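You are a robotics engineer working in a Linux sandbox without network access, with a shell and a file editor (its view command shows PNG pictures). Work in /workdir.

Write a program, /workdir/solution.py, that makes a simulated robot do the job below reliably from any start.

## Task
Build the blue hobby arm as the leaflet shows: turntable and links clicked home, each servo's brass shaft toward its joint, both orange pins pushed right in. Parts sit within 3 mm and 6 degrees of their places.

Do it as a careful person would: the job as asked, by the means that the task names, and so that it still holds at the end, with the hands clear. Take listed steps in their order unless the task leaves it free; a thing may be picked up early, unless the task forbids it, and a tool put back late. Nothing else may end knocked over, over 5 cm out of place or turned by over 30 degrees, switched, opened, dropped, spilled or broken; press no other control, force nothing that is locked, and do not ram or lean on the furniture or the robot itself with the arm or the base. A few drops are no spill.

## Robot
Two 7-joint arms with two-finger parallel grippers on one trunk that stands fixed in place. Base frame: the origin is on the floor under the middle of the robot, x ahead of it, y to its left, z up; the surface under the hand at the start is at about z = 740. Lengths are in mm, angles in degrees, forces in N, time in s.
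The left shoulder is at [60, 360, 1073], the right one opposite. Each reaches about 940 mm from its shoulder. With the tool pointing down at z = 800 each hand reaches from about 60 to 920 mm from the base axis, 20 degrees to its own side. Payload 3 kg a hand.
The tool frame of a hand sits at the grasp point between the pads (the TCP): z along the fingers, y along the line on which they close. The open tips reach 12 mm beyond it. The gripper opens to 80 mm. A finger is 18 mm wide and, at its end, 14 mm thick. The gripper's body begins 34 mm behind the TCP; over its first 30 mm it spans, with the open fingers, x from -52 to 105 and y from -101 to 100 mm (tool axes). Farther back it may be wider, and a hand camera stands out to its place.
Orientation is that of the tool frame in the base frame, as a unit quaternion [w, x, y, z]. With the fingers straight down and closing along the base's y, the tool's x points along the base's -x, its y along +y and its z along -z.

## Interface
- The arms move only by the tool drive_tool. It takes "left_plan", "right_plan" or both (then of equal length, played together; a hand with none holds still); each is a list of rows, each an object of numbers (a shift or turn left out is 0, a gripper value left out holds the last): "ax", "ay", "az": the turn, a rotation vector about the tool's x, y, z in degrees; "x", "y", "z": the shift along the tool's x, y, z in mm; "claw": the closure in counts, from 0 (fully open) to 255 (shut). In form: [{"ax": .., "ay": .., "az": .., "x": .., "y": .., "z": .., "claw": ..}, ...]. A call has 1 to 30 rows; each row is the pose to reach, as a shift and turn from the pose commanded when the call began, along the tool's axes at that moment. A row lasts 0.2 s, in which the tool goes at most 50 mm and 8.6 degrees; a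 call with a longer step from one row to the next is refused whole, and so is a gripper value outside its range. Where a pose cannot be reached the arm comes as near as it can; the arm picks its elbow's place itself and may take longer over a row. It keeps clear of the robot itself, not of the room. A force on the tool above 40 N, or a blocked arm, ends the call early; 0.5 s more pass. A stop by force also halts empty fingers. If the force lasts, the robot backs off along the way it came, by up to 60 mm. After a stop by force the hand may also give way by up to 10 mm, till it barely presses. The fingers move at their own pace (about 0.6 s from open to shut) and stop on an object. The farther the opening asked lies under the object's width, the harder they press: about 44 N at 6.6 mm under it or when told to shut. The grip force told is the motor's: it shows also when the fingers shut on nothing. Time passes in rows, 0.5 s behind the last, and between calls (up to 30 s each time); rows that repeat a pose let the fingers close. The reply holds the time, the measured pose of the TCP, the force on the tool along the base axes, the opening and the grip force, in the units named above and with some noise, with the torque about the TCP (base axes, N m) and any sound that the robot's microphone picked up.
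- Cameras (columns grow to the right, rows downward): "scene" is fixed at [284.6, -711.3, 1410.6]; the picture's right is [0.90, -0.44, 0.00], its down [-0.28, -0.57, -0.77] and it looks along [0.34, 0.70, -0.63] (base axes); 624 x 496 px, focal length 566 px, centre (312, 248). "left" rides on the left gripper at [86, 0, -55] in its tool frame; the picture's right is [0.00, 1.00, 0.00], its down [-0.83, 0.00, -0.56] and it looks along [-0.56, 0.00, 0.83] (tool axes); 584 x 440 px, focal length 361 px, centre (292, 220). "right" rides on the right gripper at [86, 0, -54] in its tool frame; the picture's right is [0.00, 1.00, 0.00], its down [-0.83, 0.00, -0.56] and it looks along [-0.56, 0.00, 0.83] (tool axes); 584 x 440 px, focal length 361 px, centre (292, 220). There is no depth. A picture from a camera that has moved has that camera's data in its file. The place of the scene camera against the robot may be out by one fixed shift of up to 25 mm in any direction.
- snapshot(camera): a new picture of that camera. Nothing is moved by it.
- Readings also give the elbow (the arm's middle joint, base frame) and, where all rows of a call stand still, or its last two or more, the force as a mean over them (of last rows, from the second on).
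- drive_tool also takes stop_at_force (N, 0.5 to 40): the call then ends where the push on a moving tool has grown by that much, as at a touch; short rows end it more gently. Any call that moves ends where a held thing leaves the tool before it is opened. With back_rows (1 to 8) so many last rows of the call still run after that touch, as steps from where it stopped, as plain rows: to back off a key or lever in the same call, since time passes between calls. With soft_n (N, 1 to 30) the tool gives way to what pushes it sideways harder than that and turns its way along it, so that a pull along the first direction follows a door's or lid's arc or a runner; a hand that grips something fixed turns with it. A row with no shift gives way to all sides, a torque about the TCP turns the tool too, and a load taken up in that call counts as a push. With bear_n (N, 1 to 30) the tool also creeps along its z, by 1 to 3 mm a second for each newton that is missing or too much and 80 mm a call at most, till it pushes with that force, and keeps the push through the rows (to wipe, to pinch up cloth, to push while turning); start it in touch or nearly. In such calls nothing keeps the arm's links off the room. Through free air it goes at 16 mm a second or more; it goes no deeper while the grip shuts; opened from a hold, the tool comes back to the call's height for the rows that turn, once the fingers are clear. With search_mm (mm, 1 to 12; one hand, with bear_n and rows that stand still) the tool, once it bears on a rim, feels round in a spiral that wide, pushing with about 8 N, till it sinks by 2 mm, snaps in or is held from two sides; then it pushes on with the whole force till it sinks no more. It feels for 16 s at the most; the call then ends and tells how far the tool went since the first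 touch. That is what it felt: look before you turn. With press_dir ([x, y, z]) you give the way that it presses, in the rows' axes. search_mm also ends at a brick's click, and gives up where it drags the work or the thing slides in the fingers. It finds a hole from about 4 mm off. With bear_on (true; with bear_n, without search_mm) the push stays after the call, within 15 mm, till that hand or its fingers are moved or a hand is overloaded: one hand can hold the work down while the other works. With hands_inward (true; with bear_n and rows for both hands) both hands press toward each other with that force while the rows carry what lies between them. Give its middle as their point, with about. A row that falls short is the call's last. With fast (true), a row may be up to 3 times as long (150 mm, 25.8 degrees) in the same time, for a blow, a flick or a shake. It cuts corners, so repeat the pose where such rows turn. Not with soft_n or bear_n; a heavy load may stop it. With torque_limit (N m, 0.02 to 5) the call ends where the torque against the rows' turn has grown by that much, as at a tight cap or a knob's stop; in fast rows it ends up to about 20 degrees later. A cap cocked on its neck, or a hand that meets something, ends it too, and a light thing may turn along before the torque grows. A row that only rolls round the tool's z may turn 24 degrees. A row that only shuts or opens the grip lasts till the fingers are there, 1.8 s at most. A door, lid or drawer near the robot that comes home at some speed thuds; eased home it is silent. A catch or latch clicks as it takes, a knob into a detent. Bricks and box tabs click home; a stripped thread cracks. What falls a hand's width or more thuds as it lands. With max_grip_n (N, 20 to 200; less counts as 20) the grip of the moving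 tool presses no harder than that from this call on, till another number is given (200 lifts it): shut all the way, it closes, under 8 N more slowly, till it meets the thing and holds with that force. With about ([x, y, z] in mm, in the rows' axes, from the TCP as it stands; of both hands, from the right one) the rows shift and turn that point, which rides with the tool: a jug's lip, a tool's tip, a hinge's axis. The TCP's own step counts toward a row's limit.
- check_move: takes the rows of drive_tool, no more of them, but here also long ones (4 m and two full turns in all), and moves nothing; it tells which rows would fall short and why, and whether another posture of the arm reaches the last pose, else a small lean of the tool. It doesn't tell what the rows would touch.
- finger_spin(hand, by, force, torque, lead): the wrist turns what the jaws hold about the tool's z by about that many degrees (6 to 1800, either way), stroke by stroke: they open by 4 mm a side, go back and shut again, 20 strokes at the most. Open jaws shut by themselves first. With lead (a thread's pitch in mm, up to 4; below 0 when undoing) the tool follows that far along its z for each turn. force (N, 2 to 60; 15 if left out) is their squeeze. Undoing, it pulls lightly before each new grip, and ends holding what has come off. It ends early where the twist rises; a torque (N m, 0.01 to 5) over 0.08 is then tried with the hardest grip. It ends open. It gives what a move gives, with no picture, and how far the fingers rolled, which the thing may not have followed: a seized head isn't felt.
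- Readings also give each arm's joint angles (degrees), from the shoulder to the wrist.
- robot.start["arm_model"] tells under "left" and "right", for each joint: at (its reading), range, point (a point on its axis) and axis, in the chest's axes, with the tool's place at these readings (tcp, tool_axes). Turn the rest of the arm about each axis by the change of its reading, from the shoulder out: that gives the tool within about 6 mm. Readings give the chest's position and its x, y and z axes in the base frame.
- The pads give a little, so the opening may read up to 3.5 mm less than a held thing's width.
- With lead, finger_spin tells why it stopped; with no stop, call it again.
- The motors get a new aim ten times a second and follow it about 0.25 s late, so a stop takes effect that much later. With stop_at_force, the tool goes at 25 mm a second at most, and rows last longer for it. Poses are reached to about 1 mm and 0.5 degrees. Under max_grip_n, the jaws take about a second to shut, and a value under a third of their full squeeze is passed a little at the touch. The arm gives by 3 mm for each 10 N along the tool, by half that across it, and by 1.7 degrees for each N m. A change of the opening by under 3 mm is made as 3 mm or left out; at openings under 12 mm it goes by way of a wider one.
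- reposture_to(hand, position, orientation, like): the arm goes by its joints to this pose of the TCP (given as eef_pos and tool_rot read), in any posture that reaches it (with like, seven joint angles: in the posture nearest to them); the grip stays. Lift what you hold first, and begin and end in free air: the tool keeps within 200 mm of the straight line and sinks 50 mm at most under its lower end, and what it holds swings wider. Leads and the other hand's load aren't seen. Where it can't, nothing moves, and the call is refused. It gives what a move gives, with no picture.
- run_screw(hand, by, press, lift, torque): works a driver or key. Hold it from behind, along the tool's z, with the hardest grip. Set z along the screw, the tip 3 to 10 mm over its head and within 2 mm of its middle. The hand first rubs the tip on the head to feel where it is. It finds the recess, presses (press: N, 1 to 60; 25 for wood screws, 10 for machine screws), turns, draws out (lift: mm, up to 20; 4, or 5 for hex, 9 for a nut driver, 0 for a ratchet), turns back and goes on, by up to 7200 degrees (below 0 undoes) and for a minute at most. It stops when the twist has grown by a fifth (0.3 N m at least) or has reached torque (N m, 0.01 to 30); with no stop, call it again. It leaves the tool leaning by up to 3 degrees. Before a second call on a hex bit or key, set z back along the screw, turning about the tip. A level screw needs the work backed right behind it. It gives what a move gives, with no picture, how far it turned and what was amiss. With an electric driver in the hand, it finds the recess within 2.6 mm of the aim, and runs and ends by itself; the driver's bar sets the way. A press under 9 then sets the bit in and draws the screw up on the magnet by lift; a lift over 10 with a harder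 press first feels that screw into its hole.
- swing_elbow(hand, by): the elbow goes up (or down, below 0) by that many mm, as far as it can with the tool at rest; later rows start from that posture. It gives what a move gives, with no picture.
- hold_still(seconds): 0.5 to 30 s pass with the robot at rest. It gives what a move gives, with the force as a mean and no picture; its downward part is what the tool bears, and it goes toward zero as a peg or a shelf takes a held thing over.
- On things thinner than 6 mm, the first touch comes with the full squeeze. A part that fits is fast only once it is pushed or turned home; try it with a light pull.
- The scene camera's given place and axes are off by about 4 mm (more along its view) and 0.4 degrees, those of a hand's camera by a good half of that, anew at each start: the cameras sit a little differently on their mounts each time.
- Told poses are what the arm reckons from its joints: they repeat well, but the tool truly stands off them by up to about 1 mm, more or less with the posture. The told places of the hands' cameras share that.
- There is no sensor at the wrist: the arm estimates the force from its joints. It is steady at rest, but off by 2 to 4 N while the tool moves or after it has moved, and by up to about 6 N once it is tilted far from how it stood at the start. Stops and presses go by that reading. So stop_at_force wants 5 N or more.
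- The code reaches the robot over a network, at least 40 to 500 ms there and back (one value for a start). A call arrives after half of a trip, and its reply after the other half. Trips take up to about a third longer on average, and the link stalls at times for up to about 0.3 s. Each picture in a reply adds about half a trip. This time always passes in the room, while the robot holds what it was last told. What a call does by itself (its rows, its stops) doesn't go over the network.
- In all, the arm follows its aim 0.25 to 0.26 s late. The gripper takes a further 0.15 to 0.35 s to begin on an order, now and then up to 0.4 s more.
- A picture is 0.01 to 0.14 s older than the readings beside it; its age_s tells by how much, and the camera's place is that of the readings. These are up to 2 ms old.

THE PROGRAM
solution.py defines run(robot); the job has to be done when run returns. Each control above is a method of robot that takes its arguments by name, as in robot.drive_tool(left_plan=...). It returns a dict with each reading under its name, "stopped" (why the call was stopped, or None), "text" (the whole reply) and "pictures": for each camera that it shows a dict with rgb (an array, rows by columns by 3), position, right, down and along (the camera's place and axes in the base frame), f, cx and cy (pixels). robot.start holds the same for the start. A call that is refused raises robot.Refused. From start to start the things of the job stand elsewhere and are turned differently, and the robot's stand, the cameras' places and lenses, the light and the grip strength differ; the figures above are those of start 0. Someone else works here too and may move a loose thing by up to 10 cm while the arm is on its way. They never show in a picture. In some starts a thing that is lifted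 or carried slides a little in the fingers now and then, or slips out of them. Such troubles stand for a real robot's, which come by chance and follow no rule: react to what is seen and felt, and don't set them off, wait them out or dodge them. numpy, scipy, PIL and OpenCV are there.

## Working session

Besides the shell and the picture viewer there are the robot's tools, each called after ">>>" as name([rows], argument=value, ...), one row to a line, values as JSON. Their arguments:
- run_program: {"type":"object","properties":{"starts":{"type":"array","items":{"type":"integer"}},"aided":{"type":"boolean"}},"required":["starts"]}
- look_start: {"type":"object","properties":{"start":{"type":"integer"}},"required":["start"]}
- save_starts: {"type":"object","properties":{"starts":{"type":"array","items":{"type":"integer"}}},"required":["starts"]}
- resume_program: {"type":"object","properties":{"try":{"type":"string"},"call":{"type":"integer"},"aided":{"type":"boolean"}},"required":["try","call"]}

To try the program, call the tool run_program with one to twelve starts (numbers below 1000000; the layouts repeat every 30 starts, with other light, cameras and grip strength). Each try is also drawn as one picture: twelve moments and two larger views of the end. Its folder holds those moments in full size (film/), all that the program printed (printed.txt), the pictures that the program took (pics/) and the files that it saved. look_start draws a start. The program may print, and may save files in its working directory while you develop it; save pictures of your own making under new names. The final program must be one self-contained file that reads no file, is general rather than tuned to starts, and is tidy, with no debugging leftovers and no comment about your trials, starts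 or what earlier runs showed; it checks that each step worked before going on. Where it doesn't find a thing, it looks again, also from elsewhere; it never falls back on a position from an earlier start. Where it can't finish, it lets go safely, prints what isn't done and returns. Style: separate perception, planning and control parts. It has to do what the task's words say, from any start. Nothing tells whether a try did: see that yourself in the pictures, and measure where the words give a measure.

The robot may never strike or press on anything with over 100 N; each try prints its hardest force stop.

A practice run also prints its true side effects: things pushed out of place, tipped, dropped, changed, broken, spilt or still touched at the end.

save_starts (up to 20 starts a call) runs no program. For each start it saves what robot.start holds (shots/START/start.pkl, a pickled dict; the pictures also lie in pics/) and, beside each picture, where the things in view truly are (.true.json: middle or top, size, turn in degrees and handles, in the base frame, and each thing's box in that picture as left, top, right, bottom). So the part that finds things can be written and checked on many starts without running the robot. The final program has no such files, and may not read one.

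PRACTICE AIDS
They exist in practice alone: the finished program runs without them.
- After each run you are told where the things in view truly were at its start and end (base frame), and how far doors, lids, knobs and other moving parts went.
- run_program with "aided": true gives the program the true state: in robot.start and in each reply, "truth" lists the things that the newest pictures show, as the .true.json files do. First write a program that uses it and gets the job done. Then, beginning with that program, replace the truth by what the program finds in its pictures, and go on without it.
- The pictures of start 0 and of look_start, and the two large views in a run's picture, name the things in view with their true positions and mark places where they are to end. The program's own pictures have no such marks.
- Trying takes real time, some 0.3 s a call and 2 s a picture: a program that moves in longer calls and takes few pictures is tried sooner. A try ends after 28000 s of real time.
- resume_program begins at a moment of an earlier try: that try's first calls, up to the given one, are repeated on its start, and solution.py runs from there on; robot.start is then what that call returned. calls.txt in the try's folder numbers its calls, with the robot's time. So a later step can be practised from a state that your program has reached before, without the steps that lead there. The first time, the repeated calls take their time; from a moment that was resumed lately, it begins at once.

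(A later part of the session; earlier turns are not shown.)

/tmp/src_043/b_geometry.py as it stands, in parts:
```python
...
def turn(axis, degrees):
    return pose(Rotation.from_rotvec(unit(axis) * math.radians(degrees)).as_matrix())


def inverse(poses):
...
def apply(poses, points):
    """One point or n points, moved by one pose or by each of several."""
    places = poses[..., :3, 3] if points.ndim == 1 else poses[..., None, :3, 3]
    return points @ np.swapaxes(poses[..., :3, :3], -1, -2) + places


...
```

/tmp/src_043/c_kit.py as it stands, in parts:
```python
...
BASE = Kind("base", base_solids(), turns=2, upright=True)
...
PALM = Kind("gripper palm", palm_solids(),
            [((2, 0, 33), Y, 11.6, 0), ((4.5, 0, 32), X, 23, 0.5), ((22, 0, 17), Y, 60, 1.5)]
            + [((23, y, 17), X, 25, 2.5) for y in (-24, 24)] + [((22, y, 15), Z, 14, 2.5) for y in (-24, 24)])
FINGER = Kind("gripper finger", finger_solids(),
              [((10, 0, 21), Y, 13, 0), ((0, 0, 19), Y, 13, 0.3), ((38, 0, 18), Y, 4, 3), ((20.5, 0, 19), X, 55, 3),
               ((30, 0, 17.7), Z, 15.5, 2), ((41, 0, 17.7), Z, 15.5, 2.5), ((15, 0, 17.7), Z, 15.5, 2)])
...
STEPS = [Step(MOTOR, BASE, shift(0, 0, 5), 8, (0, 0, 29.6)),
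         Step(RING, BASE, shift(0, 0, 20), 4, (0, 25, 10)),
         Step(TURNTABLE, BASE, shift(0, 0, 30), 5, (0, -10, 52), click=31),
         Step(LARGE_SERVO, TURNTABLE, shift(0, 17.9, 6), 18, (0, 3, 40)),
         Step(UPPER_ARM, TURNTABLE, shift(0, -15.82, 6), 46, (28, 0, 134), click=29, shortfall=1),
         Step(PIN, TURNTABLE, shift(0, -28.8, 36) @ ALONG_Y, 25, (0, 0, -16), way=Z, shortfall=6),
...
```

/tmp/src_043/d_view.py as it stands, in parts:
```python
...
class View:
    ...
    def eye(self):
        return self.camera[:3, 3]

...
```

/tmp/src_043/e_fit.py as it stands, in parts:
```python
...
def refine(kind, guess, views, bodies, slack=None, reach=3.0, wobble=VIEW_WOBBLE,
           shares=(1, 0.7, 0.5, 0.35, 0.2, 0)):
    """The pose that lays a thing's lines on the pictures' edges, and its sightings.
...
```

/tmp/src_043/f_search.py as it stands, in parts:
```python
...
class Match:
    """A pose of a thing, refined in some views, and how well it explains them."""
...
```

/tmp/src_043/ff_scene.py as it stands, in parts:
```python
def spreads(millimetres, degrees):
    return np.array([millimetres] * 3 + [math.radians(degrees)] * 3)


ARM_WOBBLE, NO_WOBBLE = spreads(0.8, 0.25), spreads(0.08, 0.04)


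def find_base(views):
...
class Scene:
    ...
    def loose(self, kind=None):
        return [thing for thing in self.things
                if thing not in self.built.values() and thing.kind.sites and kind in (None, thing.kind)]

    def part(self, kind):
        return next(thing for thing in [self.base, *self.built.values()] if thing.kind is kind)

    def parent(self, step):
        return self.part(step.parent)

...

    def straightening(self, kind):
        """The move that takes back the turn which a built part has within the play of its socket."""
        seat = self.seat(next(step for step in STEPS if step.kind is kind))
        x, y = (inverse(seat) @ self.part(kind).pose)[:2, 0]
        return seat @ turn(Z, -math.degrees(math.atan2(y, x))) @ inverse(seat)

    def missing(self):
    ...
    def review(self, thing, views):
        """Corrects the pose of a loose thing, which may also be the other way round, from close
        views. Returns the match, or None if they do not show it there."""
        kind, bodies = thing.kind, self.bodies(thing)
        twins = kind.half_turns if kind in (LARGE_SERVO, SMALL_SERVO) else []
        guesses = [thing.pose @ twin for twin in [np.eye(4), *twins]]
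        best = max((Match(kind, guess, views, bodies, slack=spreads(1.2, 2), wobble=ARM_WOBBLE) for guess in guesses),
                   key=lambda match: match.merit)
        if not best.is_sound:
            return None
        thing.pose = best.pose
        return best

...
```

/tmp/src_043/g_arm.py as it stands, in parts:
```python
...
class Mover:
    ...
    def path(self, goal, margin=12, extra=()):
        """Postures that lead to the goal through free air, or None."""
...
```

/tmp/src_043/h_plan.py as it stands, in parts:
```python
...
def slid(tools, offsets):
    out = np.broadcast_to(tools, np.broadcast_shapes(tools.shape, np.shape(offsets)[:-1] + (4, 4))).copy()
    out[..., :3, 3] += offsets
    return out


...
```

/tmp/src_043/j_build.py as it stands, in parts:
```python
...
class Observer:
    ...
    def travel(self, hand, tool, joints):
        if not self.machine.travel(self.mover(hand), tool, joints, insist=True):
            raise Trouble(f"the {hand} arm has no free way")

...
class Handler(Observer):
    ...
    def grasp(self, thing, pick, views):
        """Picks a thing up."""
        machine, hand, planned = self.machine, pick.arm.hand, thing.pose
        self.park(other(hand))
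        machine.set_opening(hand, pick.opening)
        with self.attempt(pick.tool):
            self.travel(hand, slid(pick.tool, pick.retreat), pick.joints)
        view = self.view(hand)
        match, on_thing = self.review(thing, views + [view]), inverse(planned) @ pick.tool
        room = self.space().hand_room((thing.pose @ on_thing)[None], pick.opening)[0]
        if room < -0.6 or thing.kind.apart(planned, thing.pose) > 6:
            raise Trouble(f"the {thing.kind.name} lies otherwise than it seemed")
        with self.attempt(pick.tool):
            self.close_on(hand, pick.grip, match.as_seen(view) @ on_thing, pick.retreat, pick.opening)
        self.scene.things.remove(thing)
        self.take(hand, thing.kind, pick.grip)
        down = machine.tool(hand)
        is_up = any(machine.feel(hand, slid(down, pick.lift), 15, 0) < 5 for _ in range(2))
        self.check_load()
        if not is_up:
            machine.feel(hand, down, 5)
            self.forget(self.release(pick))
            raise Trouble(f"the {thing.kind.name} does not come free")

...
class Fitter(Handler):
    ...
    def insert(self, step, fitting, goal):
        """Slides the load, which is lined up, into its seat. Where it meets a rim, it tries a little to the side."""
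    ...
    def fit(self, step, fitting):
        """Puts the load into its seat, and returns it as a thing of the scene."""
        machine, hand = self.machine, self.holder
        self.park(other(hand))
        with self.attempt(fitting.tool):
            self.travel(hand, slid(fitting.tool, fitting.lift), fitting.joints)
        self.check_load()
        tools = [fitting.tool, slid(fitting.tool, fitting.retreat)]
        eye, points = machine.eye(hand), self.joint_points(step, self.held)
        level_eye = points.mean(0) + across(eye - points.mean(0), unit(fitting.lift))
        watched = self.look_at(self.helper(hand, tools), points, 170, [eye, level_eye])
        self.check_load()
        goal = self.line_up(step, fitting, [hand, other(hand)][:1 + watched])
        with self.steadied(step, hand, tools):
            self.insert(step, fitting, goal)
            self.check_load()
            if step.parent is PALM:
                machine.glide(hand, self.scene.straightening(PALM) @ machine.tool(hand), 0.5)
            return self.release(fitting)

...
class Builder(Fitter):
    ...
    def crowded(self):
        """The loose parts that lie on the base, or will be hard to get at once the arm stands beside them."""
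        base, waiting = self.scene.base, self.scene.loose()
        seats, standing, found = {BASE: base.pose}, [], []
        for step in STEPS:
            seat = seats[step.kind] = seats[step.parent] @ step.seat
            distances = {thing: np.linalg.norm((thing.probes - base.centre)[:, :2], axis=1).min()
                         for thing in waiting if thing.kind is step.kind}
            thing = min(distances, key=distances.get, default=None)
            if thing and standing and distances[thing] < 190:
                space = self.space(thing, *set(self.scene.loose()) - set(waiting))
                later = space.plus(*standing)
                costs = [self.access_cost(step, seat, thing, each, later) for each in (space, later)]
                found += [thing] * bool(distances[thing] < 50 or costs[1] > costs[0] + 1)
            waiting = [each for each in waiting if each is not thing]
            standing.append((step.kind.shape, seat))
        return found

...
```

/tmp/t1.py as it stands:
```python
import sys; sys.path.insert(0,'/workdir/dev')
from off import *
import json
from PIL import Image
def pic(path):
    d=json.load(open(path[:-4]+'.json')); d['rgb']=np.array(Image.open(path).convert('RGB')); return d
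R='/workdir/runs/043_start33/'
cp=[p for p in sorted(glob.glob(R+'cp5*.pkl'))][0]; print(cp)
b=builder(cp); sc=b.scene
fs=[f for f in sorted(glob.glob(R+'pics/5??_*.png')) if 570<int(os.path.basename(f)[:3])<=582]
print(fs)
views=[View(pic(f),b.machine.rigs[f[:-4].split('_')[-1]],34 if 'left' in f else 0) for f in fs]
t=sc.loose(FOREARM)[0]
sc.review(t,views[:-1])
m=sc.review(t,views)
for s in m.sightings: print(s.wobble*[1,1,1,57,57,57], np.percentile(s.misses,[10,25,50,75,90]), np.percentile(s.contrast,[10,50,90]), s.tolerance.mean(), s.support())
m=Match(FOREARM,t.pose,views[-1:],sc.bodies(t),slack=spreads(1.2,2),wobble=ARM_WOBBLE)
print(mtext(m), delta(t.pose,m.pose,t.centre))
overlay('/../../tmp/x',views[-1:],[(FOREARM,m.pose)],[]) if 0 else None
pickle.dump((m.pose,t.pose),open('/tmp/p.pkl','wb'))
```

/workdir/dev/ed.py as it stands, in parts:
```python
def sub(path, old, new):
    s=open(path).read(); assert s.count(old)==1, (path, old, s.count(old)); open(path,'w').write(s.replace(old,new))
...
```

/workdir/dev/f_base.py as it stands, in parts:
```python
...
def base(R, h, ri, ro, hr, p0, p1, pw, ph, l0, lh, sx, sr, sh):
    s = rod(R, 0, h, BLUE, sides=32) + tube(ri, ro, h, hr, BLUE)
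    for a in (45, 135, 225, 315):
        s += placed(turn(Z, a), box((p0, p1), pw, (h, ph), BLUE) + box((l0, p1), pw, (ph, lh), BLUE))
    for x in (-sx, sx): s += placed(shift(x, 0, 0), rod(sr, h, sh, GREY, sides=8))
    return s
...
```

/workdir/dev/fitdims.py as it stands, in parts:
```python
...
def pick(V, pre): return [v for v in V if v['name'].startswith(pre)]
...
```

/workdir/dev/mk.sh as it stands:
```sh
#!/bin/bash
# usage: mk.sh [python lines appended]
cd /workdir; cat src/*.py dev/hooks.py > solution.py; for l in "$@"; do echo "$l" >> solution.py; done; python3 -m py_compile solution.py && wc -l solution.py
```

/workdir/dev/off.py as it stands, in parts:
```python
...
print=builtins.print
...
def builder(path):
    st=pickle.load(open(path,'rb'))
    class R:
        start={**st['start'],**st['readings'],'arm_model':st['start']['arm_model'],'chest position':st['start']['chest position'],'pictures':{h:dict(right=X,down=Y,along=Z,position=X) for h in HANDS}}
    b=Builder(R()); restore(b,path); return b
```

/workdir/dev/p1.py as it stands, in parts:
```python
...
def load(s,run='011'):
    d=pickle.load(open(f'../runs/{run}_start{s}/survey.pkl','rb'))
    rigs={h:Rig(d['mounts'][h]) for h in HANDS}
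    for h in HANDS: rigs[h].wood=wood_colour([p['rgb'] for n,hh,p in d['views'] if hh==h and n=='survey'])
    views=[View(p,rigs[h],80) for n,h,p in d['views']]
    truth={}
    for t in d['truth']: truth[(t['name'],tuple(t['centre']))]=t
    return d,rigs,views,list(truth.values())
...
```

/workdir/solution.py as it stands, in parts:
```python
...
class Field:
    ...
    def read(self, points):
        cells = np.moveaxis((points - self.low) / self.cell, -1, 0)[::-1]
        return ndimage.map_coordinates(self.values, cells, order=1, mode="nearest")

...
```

```bash
cd /workdir; export OMP_NUM_THREADS=1 OPENBLAS_NUM_THREADS=1; python3 - <<'E'
import sys; sys.path.insert(0,'dev')
from ed import *
sub('src/ff_scene.py','''        guesses = [thing.pose @ twin for twin in [np.eye(4), *twins]]
        best = max((Match(kind, guess, views, bodies, slack=spreads(1.2, 2), wobble=ARM_WOBBLE) for guess in guesses),
                   key=lambda match: match.merit)
''','''        how = {"slack": spreads(1.2, 2), "wobble": ARM_WOBBLE}
        guesses = [thing.pose @ twin for twin in [np.eye(4), *twins]]
        guesses.append(refine(kind, thing.pose, views[-1:], bodies, **how)[0])
        best = max((Match(kind, guess, views, bodies, **how) for guess in guesses), key=lambda match: match.merit)
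''')
sub('src/j_build.py','''            self.travel(hand, slid(pick.tool, pick.retreat), pick.joints)
        view = self.view(hand)
        match, on_thing = self.review(thing, views + [view]), inverse(planned) @ pick.tool
''','''            self.travel(hand, slid(pick.tool, pick.retreat), pick.joints)
            view = self.view(hand)
            match, on_thing = self.review(thing, views + [view]), inverse(planned) @ pick.tool
''')
E
python3 /tmp/t1.py; sed -n 238,262p src/h_plan.py
```

```text
/workdir/runs/043_start33/cp516.pkl
['/workdir/runs/043_start33/pics/572_right.png', '/workdir/runs/043_start33/pics/575_right.png', '/workdir/runs/043_start33/pics/582_left.png']
review forearm sup 0.74 [0.81, 0.69] like 0.97 n 956 wob [0.2, 0.1] [0.0, -0.0, 0.3, 0.1, 1.4, 0.0]
review forearm sup 0.69 [0.7, 0.62, 0.75] like 0.96 n 1406 wob [0.2, 0.4, 0.4] [-0.3, 0.1, 0.3, 0.8, 5.3, 0.2]
[-0.21  0.16  0.04 -0.01 -0.17 -0.05] [-0.89 -0.24  0.03  0.39  0.69] [ 5.72 23.05 28.65] 0.8008062161278588 0.7016218049372381
[-0.31 -0.09  0.36  0.01 -0.07 -0.03] [-1.26 -0.46 -0.02  0.28  0.94] [ 1.51 21.43 27.89] 0.8183361138114793 0.6205502899703703
[ 0.35 -0.03 -0.26 -0.02  0.29  0.07] [-1.32 -0.36 -0.07  0.14  0.41] [ 3.95 40.3  58.64] 0.897805041736114 0.7471537087391894
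sup 0.75 [0.75] like 0.95 n 490 wob [0.1] [0.3, -0.0, -0.1, -0.2, 0.6, 0.1]

class Planner:
    """Chooses grips, places and viewpoints for two arms. It shuns the poses of the tool that have failed."""

    def __init__(self, arms):
        self.arms, self.failed = arms, []

    def shunning(self, tools):
        failures = sum((np.linalg.norm((tools - bad)[:, :3, 3], axis=1) < 8) & (angle_between(tools, bad) < 25)
                       for bad in self.failed)
        return np.where(failures > 1, np.inf, 3.0 * failures)

    def accesses(self, space, kind, places, grips, lift, hands):
        """The accesses to a thing at any of some places that pass a first check."""
        if not grips:
            return []
        tools = (places[:, None] @ np.array([grip.tool for grip in grips])).reshape(-1, 4, 4)
        openings = np.tile([grip.opening(7) for grip in grips], len(places))
        lowest = tools[:, 2, 3] + (tools[:, 2, :3] @ hand_shape(20).corners.T).min(1)
        left = np.flatnonzero((tools[:, 2, 2] < 0.3) & (lowest > TABLE))
        room = np.full(len(tools), -1.0)
        for opening in set(openings[left]):
            own = left[openings[left] == opening]
            room[own] = space.hand_room(tools[own], opening)
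        left, found = np.flatnonzero(room > 0), []
```

```bash
cd /workdir; export OMP_NUM_THREADS=1 OPENBLAS_NUM_THREADS=1; python3 - <<'E'
import sys; sys.path.insert(0,'dev')
from ed import *
sub('src/ff_scene.py','''    def straightening(self, kind):
        """The move that takes back the turn which a built part has within the play of its socket."""
        seat = self.seat(next(step for step in STEPS if step.kind is kind))
        x, y = (inverse(seat) @ self.part(kind).pose)[:2, 0]
        return seat @ turn(Z, -math.degrees(math.atan2(y, x))) @ inverse(seat)
''','''    def places(self):
        """Where the part of each step belongs, reckoned from the base."""
        seats, places = {BASE: self.base.pose}, {}
        for step in STEPS:
            places[step] = seats[step.kind] = seats[step.parent] @ step.seat
        return places

    def straightening(self, step):
        """The move that turns the parent of a step within the play of its own socket, till it points to the middle
        of the places of all that it carries."""
        own = next(each for each in STEPS if each.kind is step.parent)
        middles = [apply(place, each.kind.shape.centre) for each, place in self.places().items()
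                   if each.parent is step.parent]
        seat = self.seat(own)
        ways = apply(inverse(seat), np.mean(middles, 0)), (inverse(seat) @ self.parent(step).pose)[:3, 0]
        aim, heading = [math.degrees(math.atan2(y, x)) for x, y, _ in ways]
        return seat @ turn(Z, np.clip(aim, -PLAY, PLAY) - heading) @ inverse(seat)
''')
sub('src/ff_scene.py','''ARM_WOBBLE, NO_WOBBLE = spreads(0.8, 0.25), spreads(0.08, 0.04)
''','''ARM_WOBBLE, NO_WOBBLE = spreads(0.8, 0.25), spreads(0.08, 0.04)
PLAY = 2  # degrees that a part turns in a socket
''')
sub('src/j_build.py','self.scene.straightening(PALM)','self.scene.straightening(step)')
sub('src/j_build.py','''        base, waiting = self.scene.base, self.scene.loose()
        seats, standing, found = {BASE: base.pose}, [], []
        for step in STEPS:
            seat = seats[step.kind] = seats[step.parent] @ step.seat
''','''        base, waiting, standing, found = self.scene.base, self.scene.loose(), [], []
        for step, seat in self.scene.places().items():
''')
E
cat > /tmp/t2.py <<'E'
import sys; sys.path.insert(0,'/workdir/dev')
from off import *
print(FINGER.shape.centre)
for s in (59,108,52,58,33,61):
    cps=sorted(glob.glob(f'/workdir/runs/043_start{s}/cp*.pkl'),key=lambda p:int(os.path.basename(p)[2:-4]))
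    for cp in cps:
        st=pickle.load(open(cp,'rb'))
        if len(st['built'])==10 and st['load']:
            b=builder(cp); print(cp); b.scene.straightening(STEPS[10]); break
E
python3 /tmp/t2.py; ls runs/044_start59; head -3 runs/044_start59/log.txt | cut -c1-150
```

```text
[20.5  0.  13.4]
/workdir/runs/043_start59/cp881.pkl
straighten -2.3
/workdir/runs/043_start108/cp888.pkl
straighten -2.2
/workdir/runs/043_start52/cp868.pkl
straighten 2.3
/workdir/runs/043_start58/cp930.pkl
straighten 2.3
/workdir/runs/043_start33/cp970.pkl
straighten -0.2
/workdir/runs/043_start61/cp911.pkl
straighten -0.3
calls.txt
film
film.png
log.txt
o1001_measure.jpg
o993_measure.jpg
o997_measure.jpg
pics
printed.txt
solution.py
[974 641s] off 1.515932900014036
[974 643s] left [(np.float64(1.5), 21), (np.float64(1.6), 21), (np.float64(1.6), 21), (np.float64(1.7), 21), (np.float64(2.3), 32), (np.float64(2.4), 
[974 645s] right [(np.float64(1.3), 33), (np.float64(1.3), 33), (np.float64(1.5), 33), (np.float64(1.5), 33), (np.float64(1.5), 21), (np.float64(1.5),
```

```bash
cd /workdir; dev/mk.sh "RESUME='/workdir/runs/043_start59/cp881.pkl'"
```

```text
2930 solution.py
```

>>> resume_program(try="043_start59", call=881)

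```text
start 59: the program ran to its end; ended at 2057 s after 131 calls; force stops 0; side effects: none; picture: runs/045_start59/film.png
truly, at the start (base frame, mm): base motor middle [436.0, 48.0, 755.0], turned 37.0 degrees; ring bearing middle [441.0, -199.0, 745.0], turned -46.0 degrees; large servo middle [753.0, -4.0, 760.0], turned 44.0 degrees; small servo middle [522.0, -123.0, 752.0], turned -76.0 degrees; gripper palm middle [618.0, -429.0, 756.0], turned 112.0 degrees; gripper finger middle [331.0, -179.0, 749.0], turned -147.0 degrees; gripper finger middle [625.0, -263.0, 749.0], turned -66.0 degrees; joint pin middle [499.0, -80.0, 748.0], turned -118.0 degrees; joint pin middle [544.0, -180.0, 748.0], turned -96.0 degrees; turntable middle [647.0, 34.0, 766.0], turned 91.0 degrees; upper arm link middle [679.0, -75.0, 759.0], turned 102.0 degrees; forearm link middle [734.0, -148.0, 753.0], turned 153.0 degrees; finger stand middle [565.0, -355.0, 747.0], turned -90.0 degrees; target cup middle [545.0, -510.0, 762.0], turned 90.0 degrees; screw pack middle [555.0, 345.0, 748.0], turned -98.0 degrees; grease tin middle [675.0, 350.0, 748.0], turned -80.0 degrees
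truly, at the end (base frame, mm): large servo middle [638.0, -85.0, 796.0], turned -90.0 degrees; small servo middle [632.0, -113.0, 887.0], turned -90.0 degrees; gripper palm middle [606.0, -206.0, 908.0], turned -89.0 degrees; gripper finger middle [628.0, -231.0, 914.0], turned -90.0 degrees; gripper finger middle [584.0, -231.0, 914.0], turned -91.0 degrees; joint pin middle [595.0, -84.0, 806.0], turned -93.0 degrees; joint pin middle [595.0, -113.0, 894.0], turned -88.0 degrees; turntable middle [620.0, -85.0, 796.0], turned -90.0 degrees; upper arm link middle [619.0, -102.0, 843.0], turned -90.0 degrees; forearm link middle [605.0, -160.0, 884.0], turned -89.0 degrees; finger stand middle [565.0, -355.0, 747.0], turned -90.0 degrees; target cup middle [545.0, -510.0, 762.0], turned 90.0 degrees; target cup middle [655.0, -510.0, 762.0], turned 90.0 degrees; link stand middle [735.0, -235.0, 753.0], turned -90.0 degrees; target cup middle [545.0, -590.0, 762.0], turned 90.0 degrees; target cup middle [655.0, -590.0, 762.0], turned 90.0 degrees
truly, parts that move: white spares box right front ear turns from 90 (shut) to 0 (open) degrees: -0 at the start, -0 to -0 on the way, -0 at the end; white spares box right side turns from 90 (shut) to 0 (open) degrees: -0 at the start, -0 to -0 on the way, -0 at the end; white spares box right back ear turns from 90 (shut) to 0 (open) degrees: 0 at the start, 0 to 0 on the way, 0 at the end; white spares box inner wall turns from 90 (shut) to 0 (open) degrees: -0 at the start, -0 to -0 on the way, -0 at the end
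1012 calls 729s;
```

```bash
cd /workdir; grep -E "straighten|misplacement" runs/045_start59/log.txt | tail -14 | cut -c1-90; dev/mk.sh "RESUME='/workdir/runs/043_start52/cp868.pkl'"
```

```text
[888 568s] misplacement out/aside/angle [24.99  1.54  0.54]
[909 599s] straighten -2.0
[919 614s] misplacement out/aside/angle [0.3  0.43 1.58]
[926 621s] misplacement out/aside/angle [-168.53  404.75   33.55]
[942 636s] misplacement out/aside/angle [25.3   0.69  1.27]
[966 672s] straighten -1.3
[976 687s] misplacement out/aside/angle [0.19 0.8  2.33]
[982 693s] misplacement out/aside/angle [0.17 0.49 0.54]
[987 699s] misplacement out/aside/angle [0.46 0.43 3.39]
[992 706s] misplacement out/aside/angle [0.64 0.78 3.37]
[997 712s] misplacement out/aside/angle [0.08 0.66 0.89]
[1001 717s] misplacement out/aside/angle [0.39 0.48 0.79]
[1005 722s] misplacement out/aside/angle [0.18 0.51 1.79]
[1009 727s] misplacement out/aside/angle [0.03 0.6  2.29]
2930 solution.py
```

>>> resume_program(try="043_start52", call=868)

```text
start 52: the program ran to its end; ended at 2068 s after 130 calls; force stops 0; side effects: none; picture: runs/046_start52/film.png
truly, at the start (base frame, mm): base motor middle [486.0, -77.0, 755.0], turned -107.0 degrees; ring bearing middle [435.0, 40.0, 745.0], turned -1.0 degrees; large servo middle [713.0, 107.0, 760.0], turned -151.0 degrees; small servo middle [638.0, -79.0, 752.0], turned 162.0 degrees; gripper palm middle [661.0, -239.0, 756.0], turned -123.0 degrees; gripper finger middle [803.0, -342.0, 749.0], turned 154.0 degrees; gripper finger middle [346.0, -129.0, 749.0], turned 45.0 degrees; joint pin middle [662.0, -144.0, 748.0], turned -127.0 degrees; joint pin middle [559.0, -176.0, 748.0], turned -119.0 degrees; turntable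 middle [585.0, 142.0, 766.0], turned -67.0 degrees; upper arm link middle [736.0, 7.0, 759.0], turned 48.0 degrees; forearm link middle [744.0, -110.0, 753.0], turned -89.0 degrees; finger stand middle [565.0, -255.0, 747.0], turned -90.0 degrees; target cup middle [545.0, -410.0, 762.0], turned 90.0 degrees; target cup middle [655.0, -410.0, 762.0], turned 90.0 degrees; hobby arm leaflet middle [930.0, 54.0, 873.0], turned -91.0 degrees
truly, at the end (base frame, mm): large servo middle [638.0, 15.0, 796.0], turned -90.0 degrees; small servo middle [632.0, -13.0, 887.0], turned -90.0 degrees; gripper palm middle [603.0, -106.0, 908.0], turned -89.0 degrees; gripper finger middle [582.0, -132.0, 914.0], turned -89.0 degrees; gripper finger middle [625.0, -131.0, 914.0], turned -89.0 degrees; joint pin middle [595.0, -13.0, 894.0], turned -91.0 degrees; joint pin middle [595.0, 15.0, 806.0], turned -91.0 degrees; turntable middle [620.0, 15.0, 796.0], turned -90.0 degrees; upper arm link middle [619.0, -2.0, 843.0], turned -90.0 degrees; forearm link middle [603.0, -60.0, 884.0], turned -91.0 degrees; finger stand middle [565.0, -255.0, 747.0], turned -90.0 degrees; target cup middle [545.0, -410.0, 762.0], turned 90.0 degrees; target cup middle [655.0, -410.0, 762.0], turned 90.0 degrees; hobby arm leaflet middle [930.0, 54.0, 873.0], turned -91.0 degrees; link stand middle [755.0, -139.0, 753.0], turned -87.0 degrees; target cup middle [545.0, -490.0, 762.0], turned 90.0 degrees
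truly, parts that move: white spares box inner wall turns from 90 (shut) to 0 (open) degrees: -0 at the start, -0 to -0 on the way, -0 at the end; white spares box wall top turns from 90 (shut) to 0 (open) degrees: -0 at the start, -0 to -0 on the way, -0 at the end; white spares box right front ear turns from 90 (shut) to 0 (open) degrees: -0 at the start, -0 to -0 on the way, -0 at the end; white spares box right side turns from 90 (shut) to 0 (open) degrees: -0 at the start, -0 to -0 on the way, -0 at the end; white spares box front wall turns from 90 (shut) to 0 (open) degrees: -0 at the start, -0 to -0 on the way, -0 at the end; white spares box right back ear turns from 90 (shut) to 0 (open) degrees: 0 at the start, 0 to 0 on the way, 0 at the end
998 calls 725s;
```

```bash
cd /workdir; cat src/*.py > solution.py; python3 -m py_compile solution.py; awk 'length>120' solution.py | head; cat src/a_head.py; grep -n "#" solution.py | cut -c1-170; python3 - <<'E'
import ast,re,collections
src=open('/workdir/solution.py').read(); t=ast.parse(src)
words=collections.Counter(re.findall(r'[A-Za-z_]\w*',src))
names=set()
for n in ast.walk(t):
    if isinstance(n,(ast.FunctionDef,ast.ClassDef)): names.add(n.name)
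    elif isinstance(n,ast.Name) and isinstance(n.ctx,ast.Store): names.add(n.id)
    elif isinstance(n,ast.Attribute) and isinstance(n.ctx,ast.Store): names.add(n.attr)
    elif isinstance(n,ast.alias): names.add((n.asname or n.name).split('.')[0])
print('used once:',[n for n in names if words[n]<2])
print(re.findall(r'(?i)\b(?:trial|start \d|truth|debug|pickle|open\(|earlier run)\w*',src))
E
```

```text
"""Builds the blue hobby arm of the leaflet with a two-armed robot.

The file has five parts: geometry, the kit's shapes, perception, planning and
control. Lengths are in mm, forces in N and angles in degrees unless a name
says otherwise. A pose is a 4 x 4 matrix.
"""
import math
from collections import Counter
from contextlib import contextmanager
from functools import cached_property, lru_cache, partial
from itertools import product

import cv2
import numpy as np
from scipy import ndimage
from scipy.sparse.csgraph import dijkstra
from scipy.spatial import ConvexHull, cKDTree
from scipy.spatial.transform import Rotation
21:# ============================================================== GEOMETRY
316:# ================================================= THE KIT AND THE HANDS
317:# In a part's own frame z is up, x is the way that the finished arm points and
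318:# y runs along the pins. A pin's own z runs from its head to its tip.
635:# ============================================================ PERCEPTION
813:# How the pictures show each colour of the kit.
1268:PLAY = 2  # degrees that a part turns in a socket
1421:# ============================================================== PLANNING
2029:# =============================================================== CONTROL
2179:# Camera places (x, y, heading, dip) high over the table: the first in the robot's frame, the others from the base.
used once: ['run']
[]
```

```bash
cd /workdir; cat src/i_machine.py
```

```text
# =============================================================== CONTROL


class Trouble(Exception):
    """Something did not go as planned."""


def rows_to(start, goal, pace, ending):
    """The rows that lead straight from one pose to another, slowly over so many mm at the end."""
    move = inverse(start) @ goal
    step = np.concatenate([move[:3, 3], Rotation.from_matrix(move[:3, :3]).as_rotvec(degrees=True)])
    length = max(np.linalg.norm(step[:3]), 2.5 * np.linalg.norm(step[3:]), 0.01)
    ending = min(ending, length)
    marks = [*np.linspace(0, length - ending, math.ceil((length - ending) / pace) + 1)[1:],
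             *np.linspace(length - ending, length, math.ceil(ending / 1.5) + 1)[1:], length, length]
    return [dict(zip(("x", "y", "z", "ax", "ay", "az"), (step * mark / length).tolist())) for mark in marks]


class Machine:
    """The robot's arms, jaws and cameras, with poses as the rigs correct them."""

    def __init__(self, robot):
        self.robot, self.readings = robot, dict(robot.start)
        self.arms = {hand: Arm(robot.start, hand) for hand in HANDS}
        self.rigs = {hand: Rig(inverse(self.told_tool(hand)) @ told_camera(robot.start["pictures"][hand]))
                     for hand in HANDS}
        self.landings, self.popped = {hand: [] for hand in HANDS}, False

    def call(self, control, **arguments):
        try:
            reply = getattr(self.robot, control)(**arguments)
        except self.robot.Refused as refusal:
            raise Trouble(f"the robot refused a move: {refusal}") from None
        self.readings.update(reply)
        self.popped |= "pop" in reply["text"]
        return reply

    def told_tool(self, hand):
        turned = Rotation.from_quat(np.roll(self.readings[hand + "_tool_rot"], -1))
        return pose(turned.as_matrix(), self.readings[hand + "_eef_pos"])

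    def tool(self, hand):
        return self.rigs[hand].true_tool(self.told_tool(hand))

    def eye(self, hand):
        return (self.tool(hand) @ self.rigs[hand].mount)[:3, 3]

    def joints(self, hand):
        return np.radians(self.readings[hand + "_joint angles"])

    def opening(self, hand):
        return float(np.clip(self.readings[hand + "_grip_width"], 0, 80))

    @property
    def was_stopped(self):
        return bool(self.readings.get("stopped"))

    def force(self, hand):
        return np.array(self.readings[hand + "_ft_force"])

    def picture(self, hand):
        return self.call("snapshot", camera=hand)["pictures"][hand]

    def drive(self, hand, rows, **how):
        return self.call("drive_tool", **{hand + "_plan": rows}, **how)

    def set_opening(self, hand, opening):
        self.drive(hand, [{"claw": round(255 * (1 - opening / 80))}] * 2)

    def glide(self, hand, goal, pace=12, ending=0, **how):
        """Moves the tool straight to a nearby pose. The arm lands a little beside its aim, each time
        otherwise, so the move starts from where the last few landings put it on average."""
        start, landings = self.tool(hand), self.landings[hand]
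        if landings:
            start[:3, 3] = np.mean(landings, 0)
        stopped = self.drive(hand, rows_to(start, goal, pace, ending), **how)["stopped"]
        moved = [] if stopped else [landing + (goal - start)[:3, 3] for landing in landings[-3:]]
        self.landings[hand] = moved + [self.tool(hand)[:3, 3]]

    def feel(self, hand, goal, force=7, ending=14):
        """Glides gently, and stops at a touch; returns how far short of the goal the tool is."""
        self.glide(hand, goal, 5, ending, stop_at_force=force)
        return np.linalg.norm((self.tool(hand) - goal)[:3, 3])

    def nudge(self, hand, offset):
        self.landings[hand] = []
        return self.drive(hand, rows_to(np.eye(4), shift(offset @ self.tool(hand)[:3, :3]), 4, 0))

    def creep(self, hand, goal, way, limit, unloaded):
        """Takes the tool along a way in small steps, till it is at a pose, something snaps in or it pushes with the
        limit. It steers for the pose, but gives way to a clear push from the side. Returns how far it was told to
        go, and whether something snapped."""
        gone, snapped = np.zeros(3), False
        while not snapped and gone @ way < 70:
            felt, offset = self.force(hand) - unloaded, (goal - self.tool(hand))[:3, 3]
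            push, sideways = -felt @ way, across(felt, way)
            if offset @ way < 0.3 or push > limit:
                break
            if push < 2 and np.linalg.norm(sideways) < 2.5:
                aside = 0.35 * beyond(across(offset, way), 0.2)
            elif push < 4 < np.linalg.norm(sideways):
                aside = 0.6 * unit(sideways)
                goal = slid(goal, aside)
            else:
                aside = 0.2 * beyond(sideways, 4)
            step = np.clip(0.4 * offset @ way, 0.6, 1.2) * way + np.clip(aside, -0.6, 0.6)
            reply = self.nudge(hand, step)
            gone, snapped = gone + step, "snap" in reply["text"]
            if reply["stopped"]:
                return np.zeros(3), snapped
        return gone, snapped

    def lean(self, hand, force):
        """Bears straight down, and keeps doing so till the hand is moved."""
        self.drive(hand, [{}] * 10, bear_n=force, bear_on=True, press_dir=(-Z @ self.tool(hand)[:3, :3]).tolist())
        self.landings[hand] = []

    def reposture(self, hand, goal, joints):
        """Has the robot take an arm to a told pose by its joints; returns whether it agreed to."""
        turned = np.roll(Rotation.from_matrix(goal[:3, :3]).as_quat(), 1)
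        self.landings[hand] = []
        try:
            reply = self.call("reposture_to", hand=hand, position=goal[:3, 3].tolist(),
                              orientation=turned.tolist(), like=np.degrees(joints).tolist())
        except Trouble:
            return False
        if reply["stopped"]:
            raise Trouble(f"the {hand} arm stopped: {reply['stopped']}")
        return True

    def travel(self, mover, tool, joints, insist=False):
        """Takes an arm through free air to a pose, in the posture nearest to these joints; if it must, also by
        a tight way. A stage that the robot refuses is halved. Returns whether there was a way."""
        arm, hand = mover.arm, mover.arm.hand
        last = arm.solve(tool[None], joints, ease=False, margin=3)[0][0]
        path = mover.path(last) or (mover.tight_path(last) if insist else None)
        if path is None:
            return False
        stages = [stage for start, end in zip([mover.joints] + path, path) for stage in mover.stages(start, end)]
        refusals = 0
        while stages and refusals < 3:
            goal = arm.forward(stages[0])[0][0] if stages[1:] else shift(self.rigs[hand].offset) @ tool
            if self.reposture(hand, goal, stages[0]):
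                del stages[0]
            else:
                stages.insert(0, (self.joints(hand) + stages[0]) / 2)
                refusals += 1
        return not stages
```

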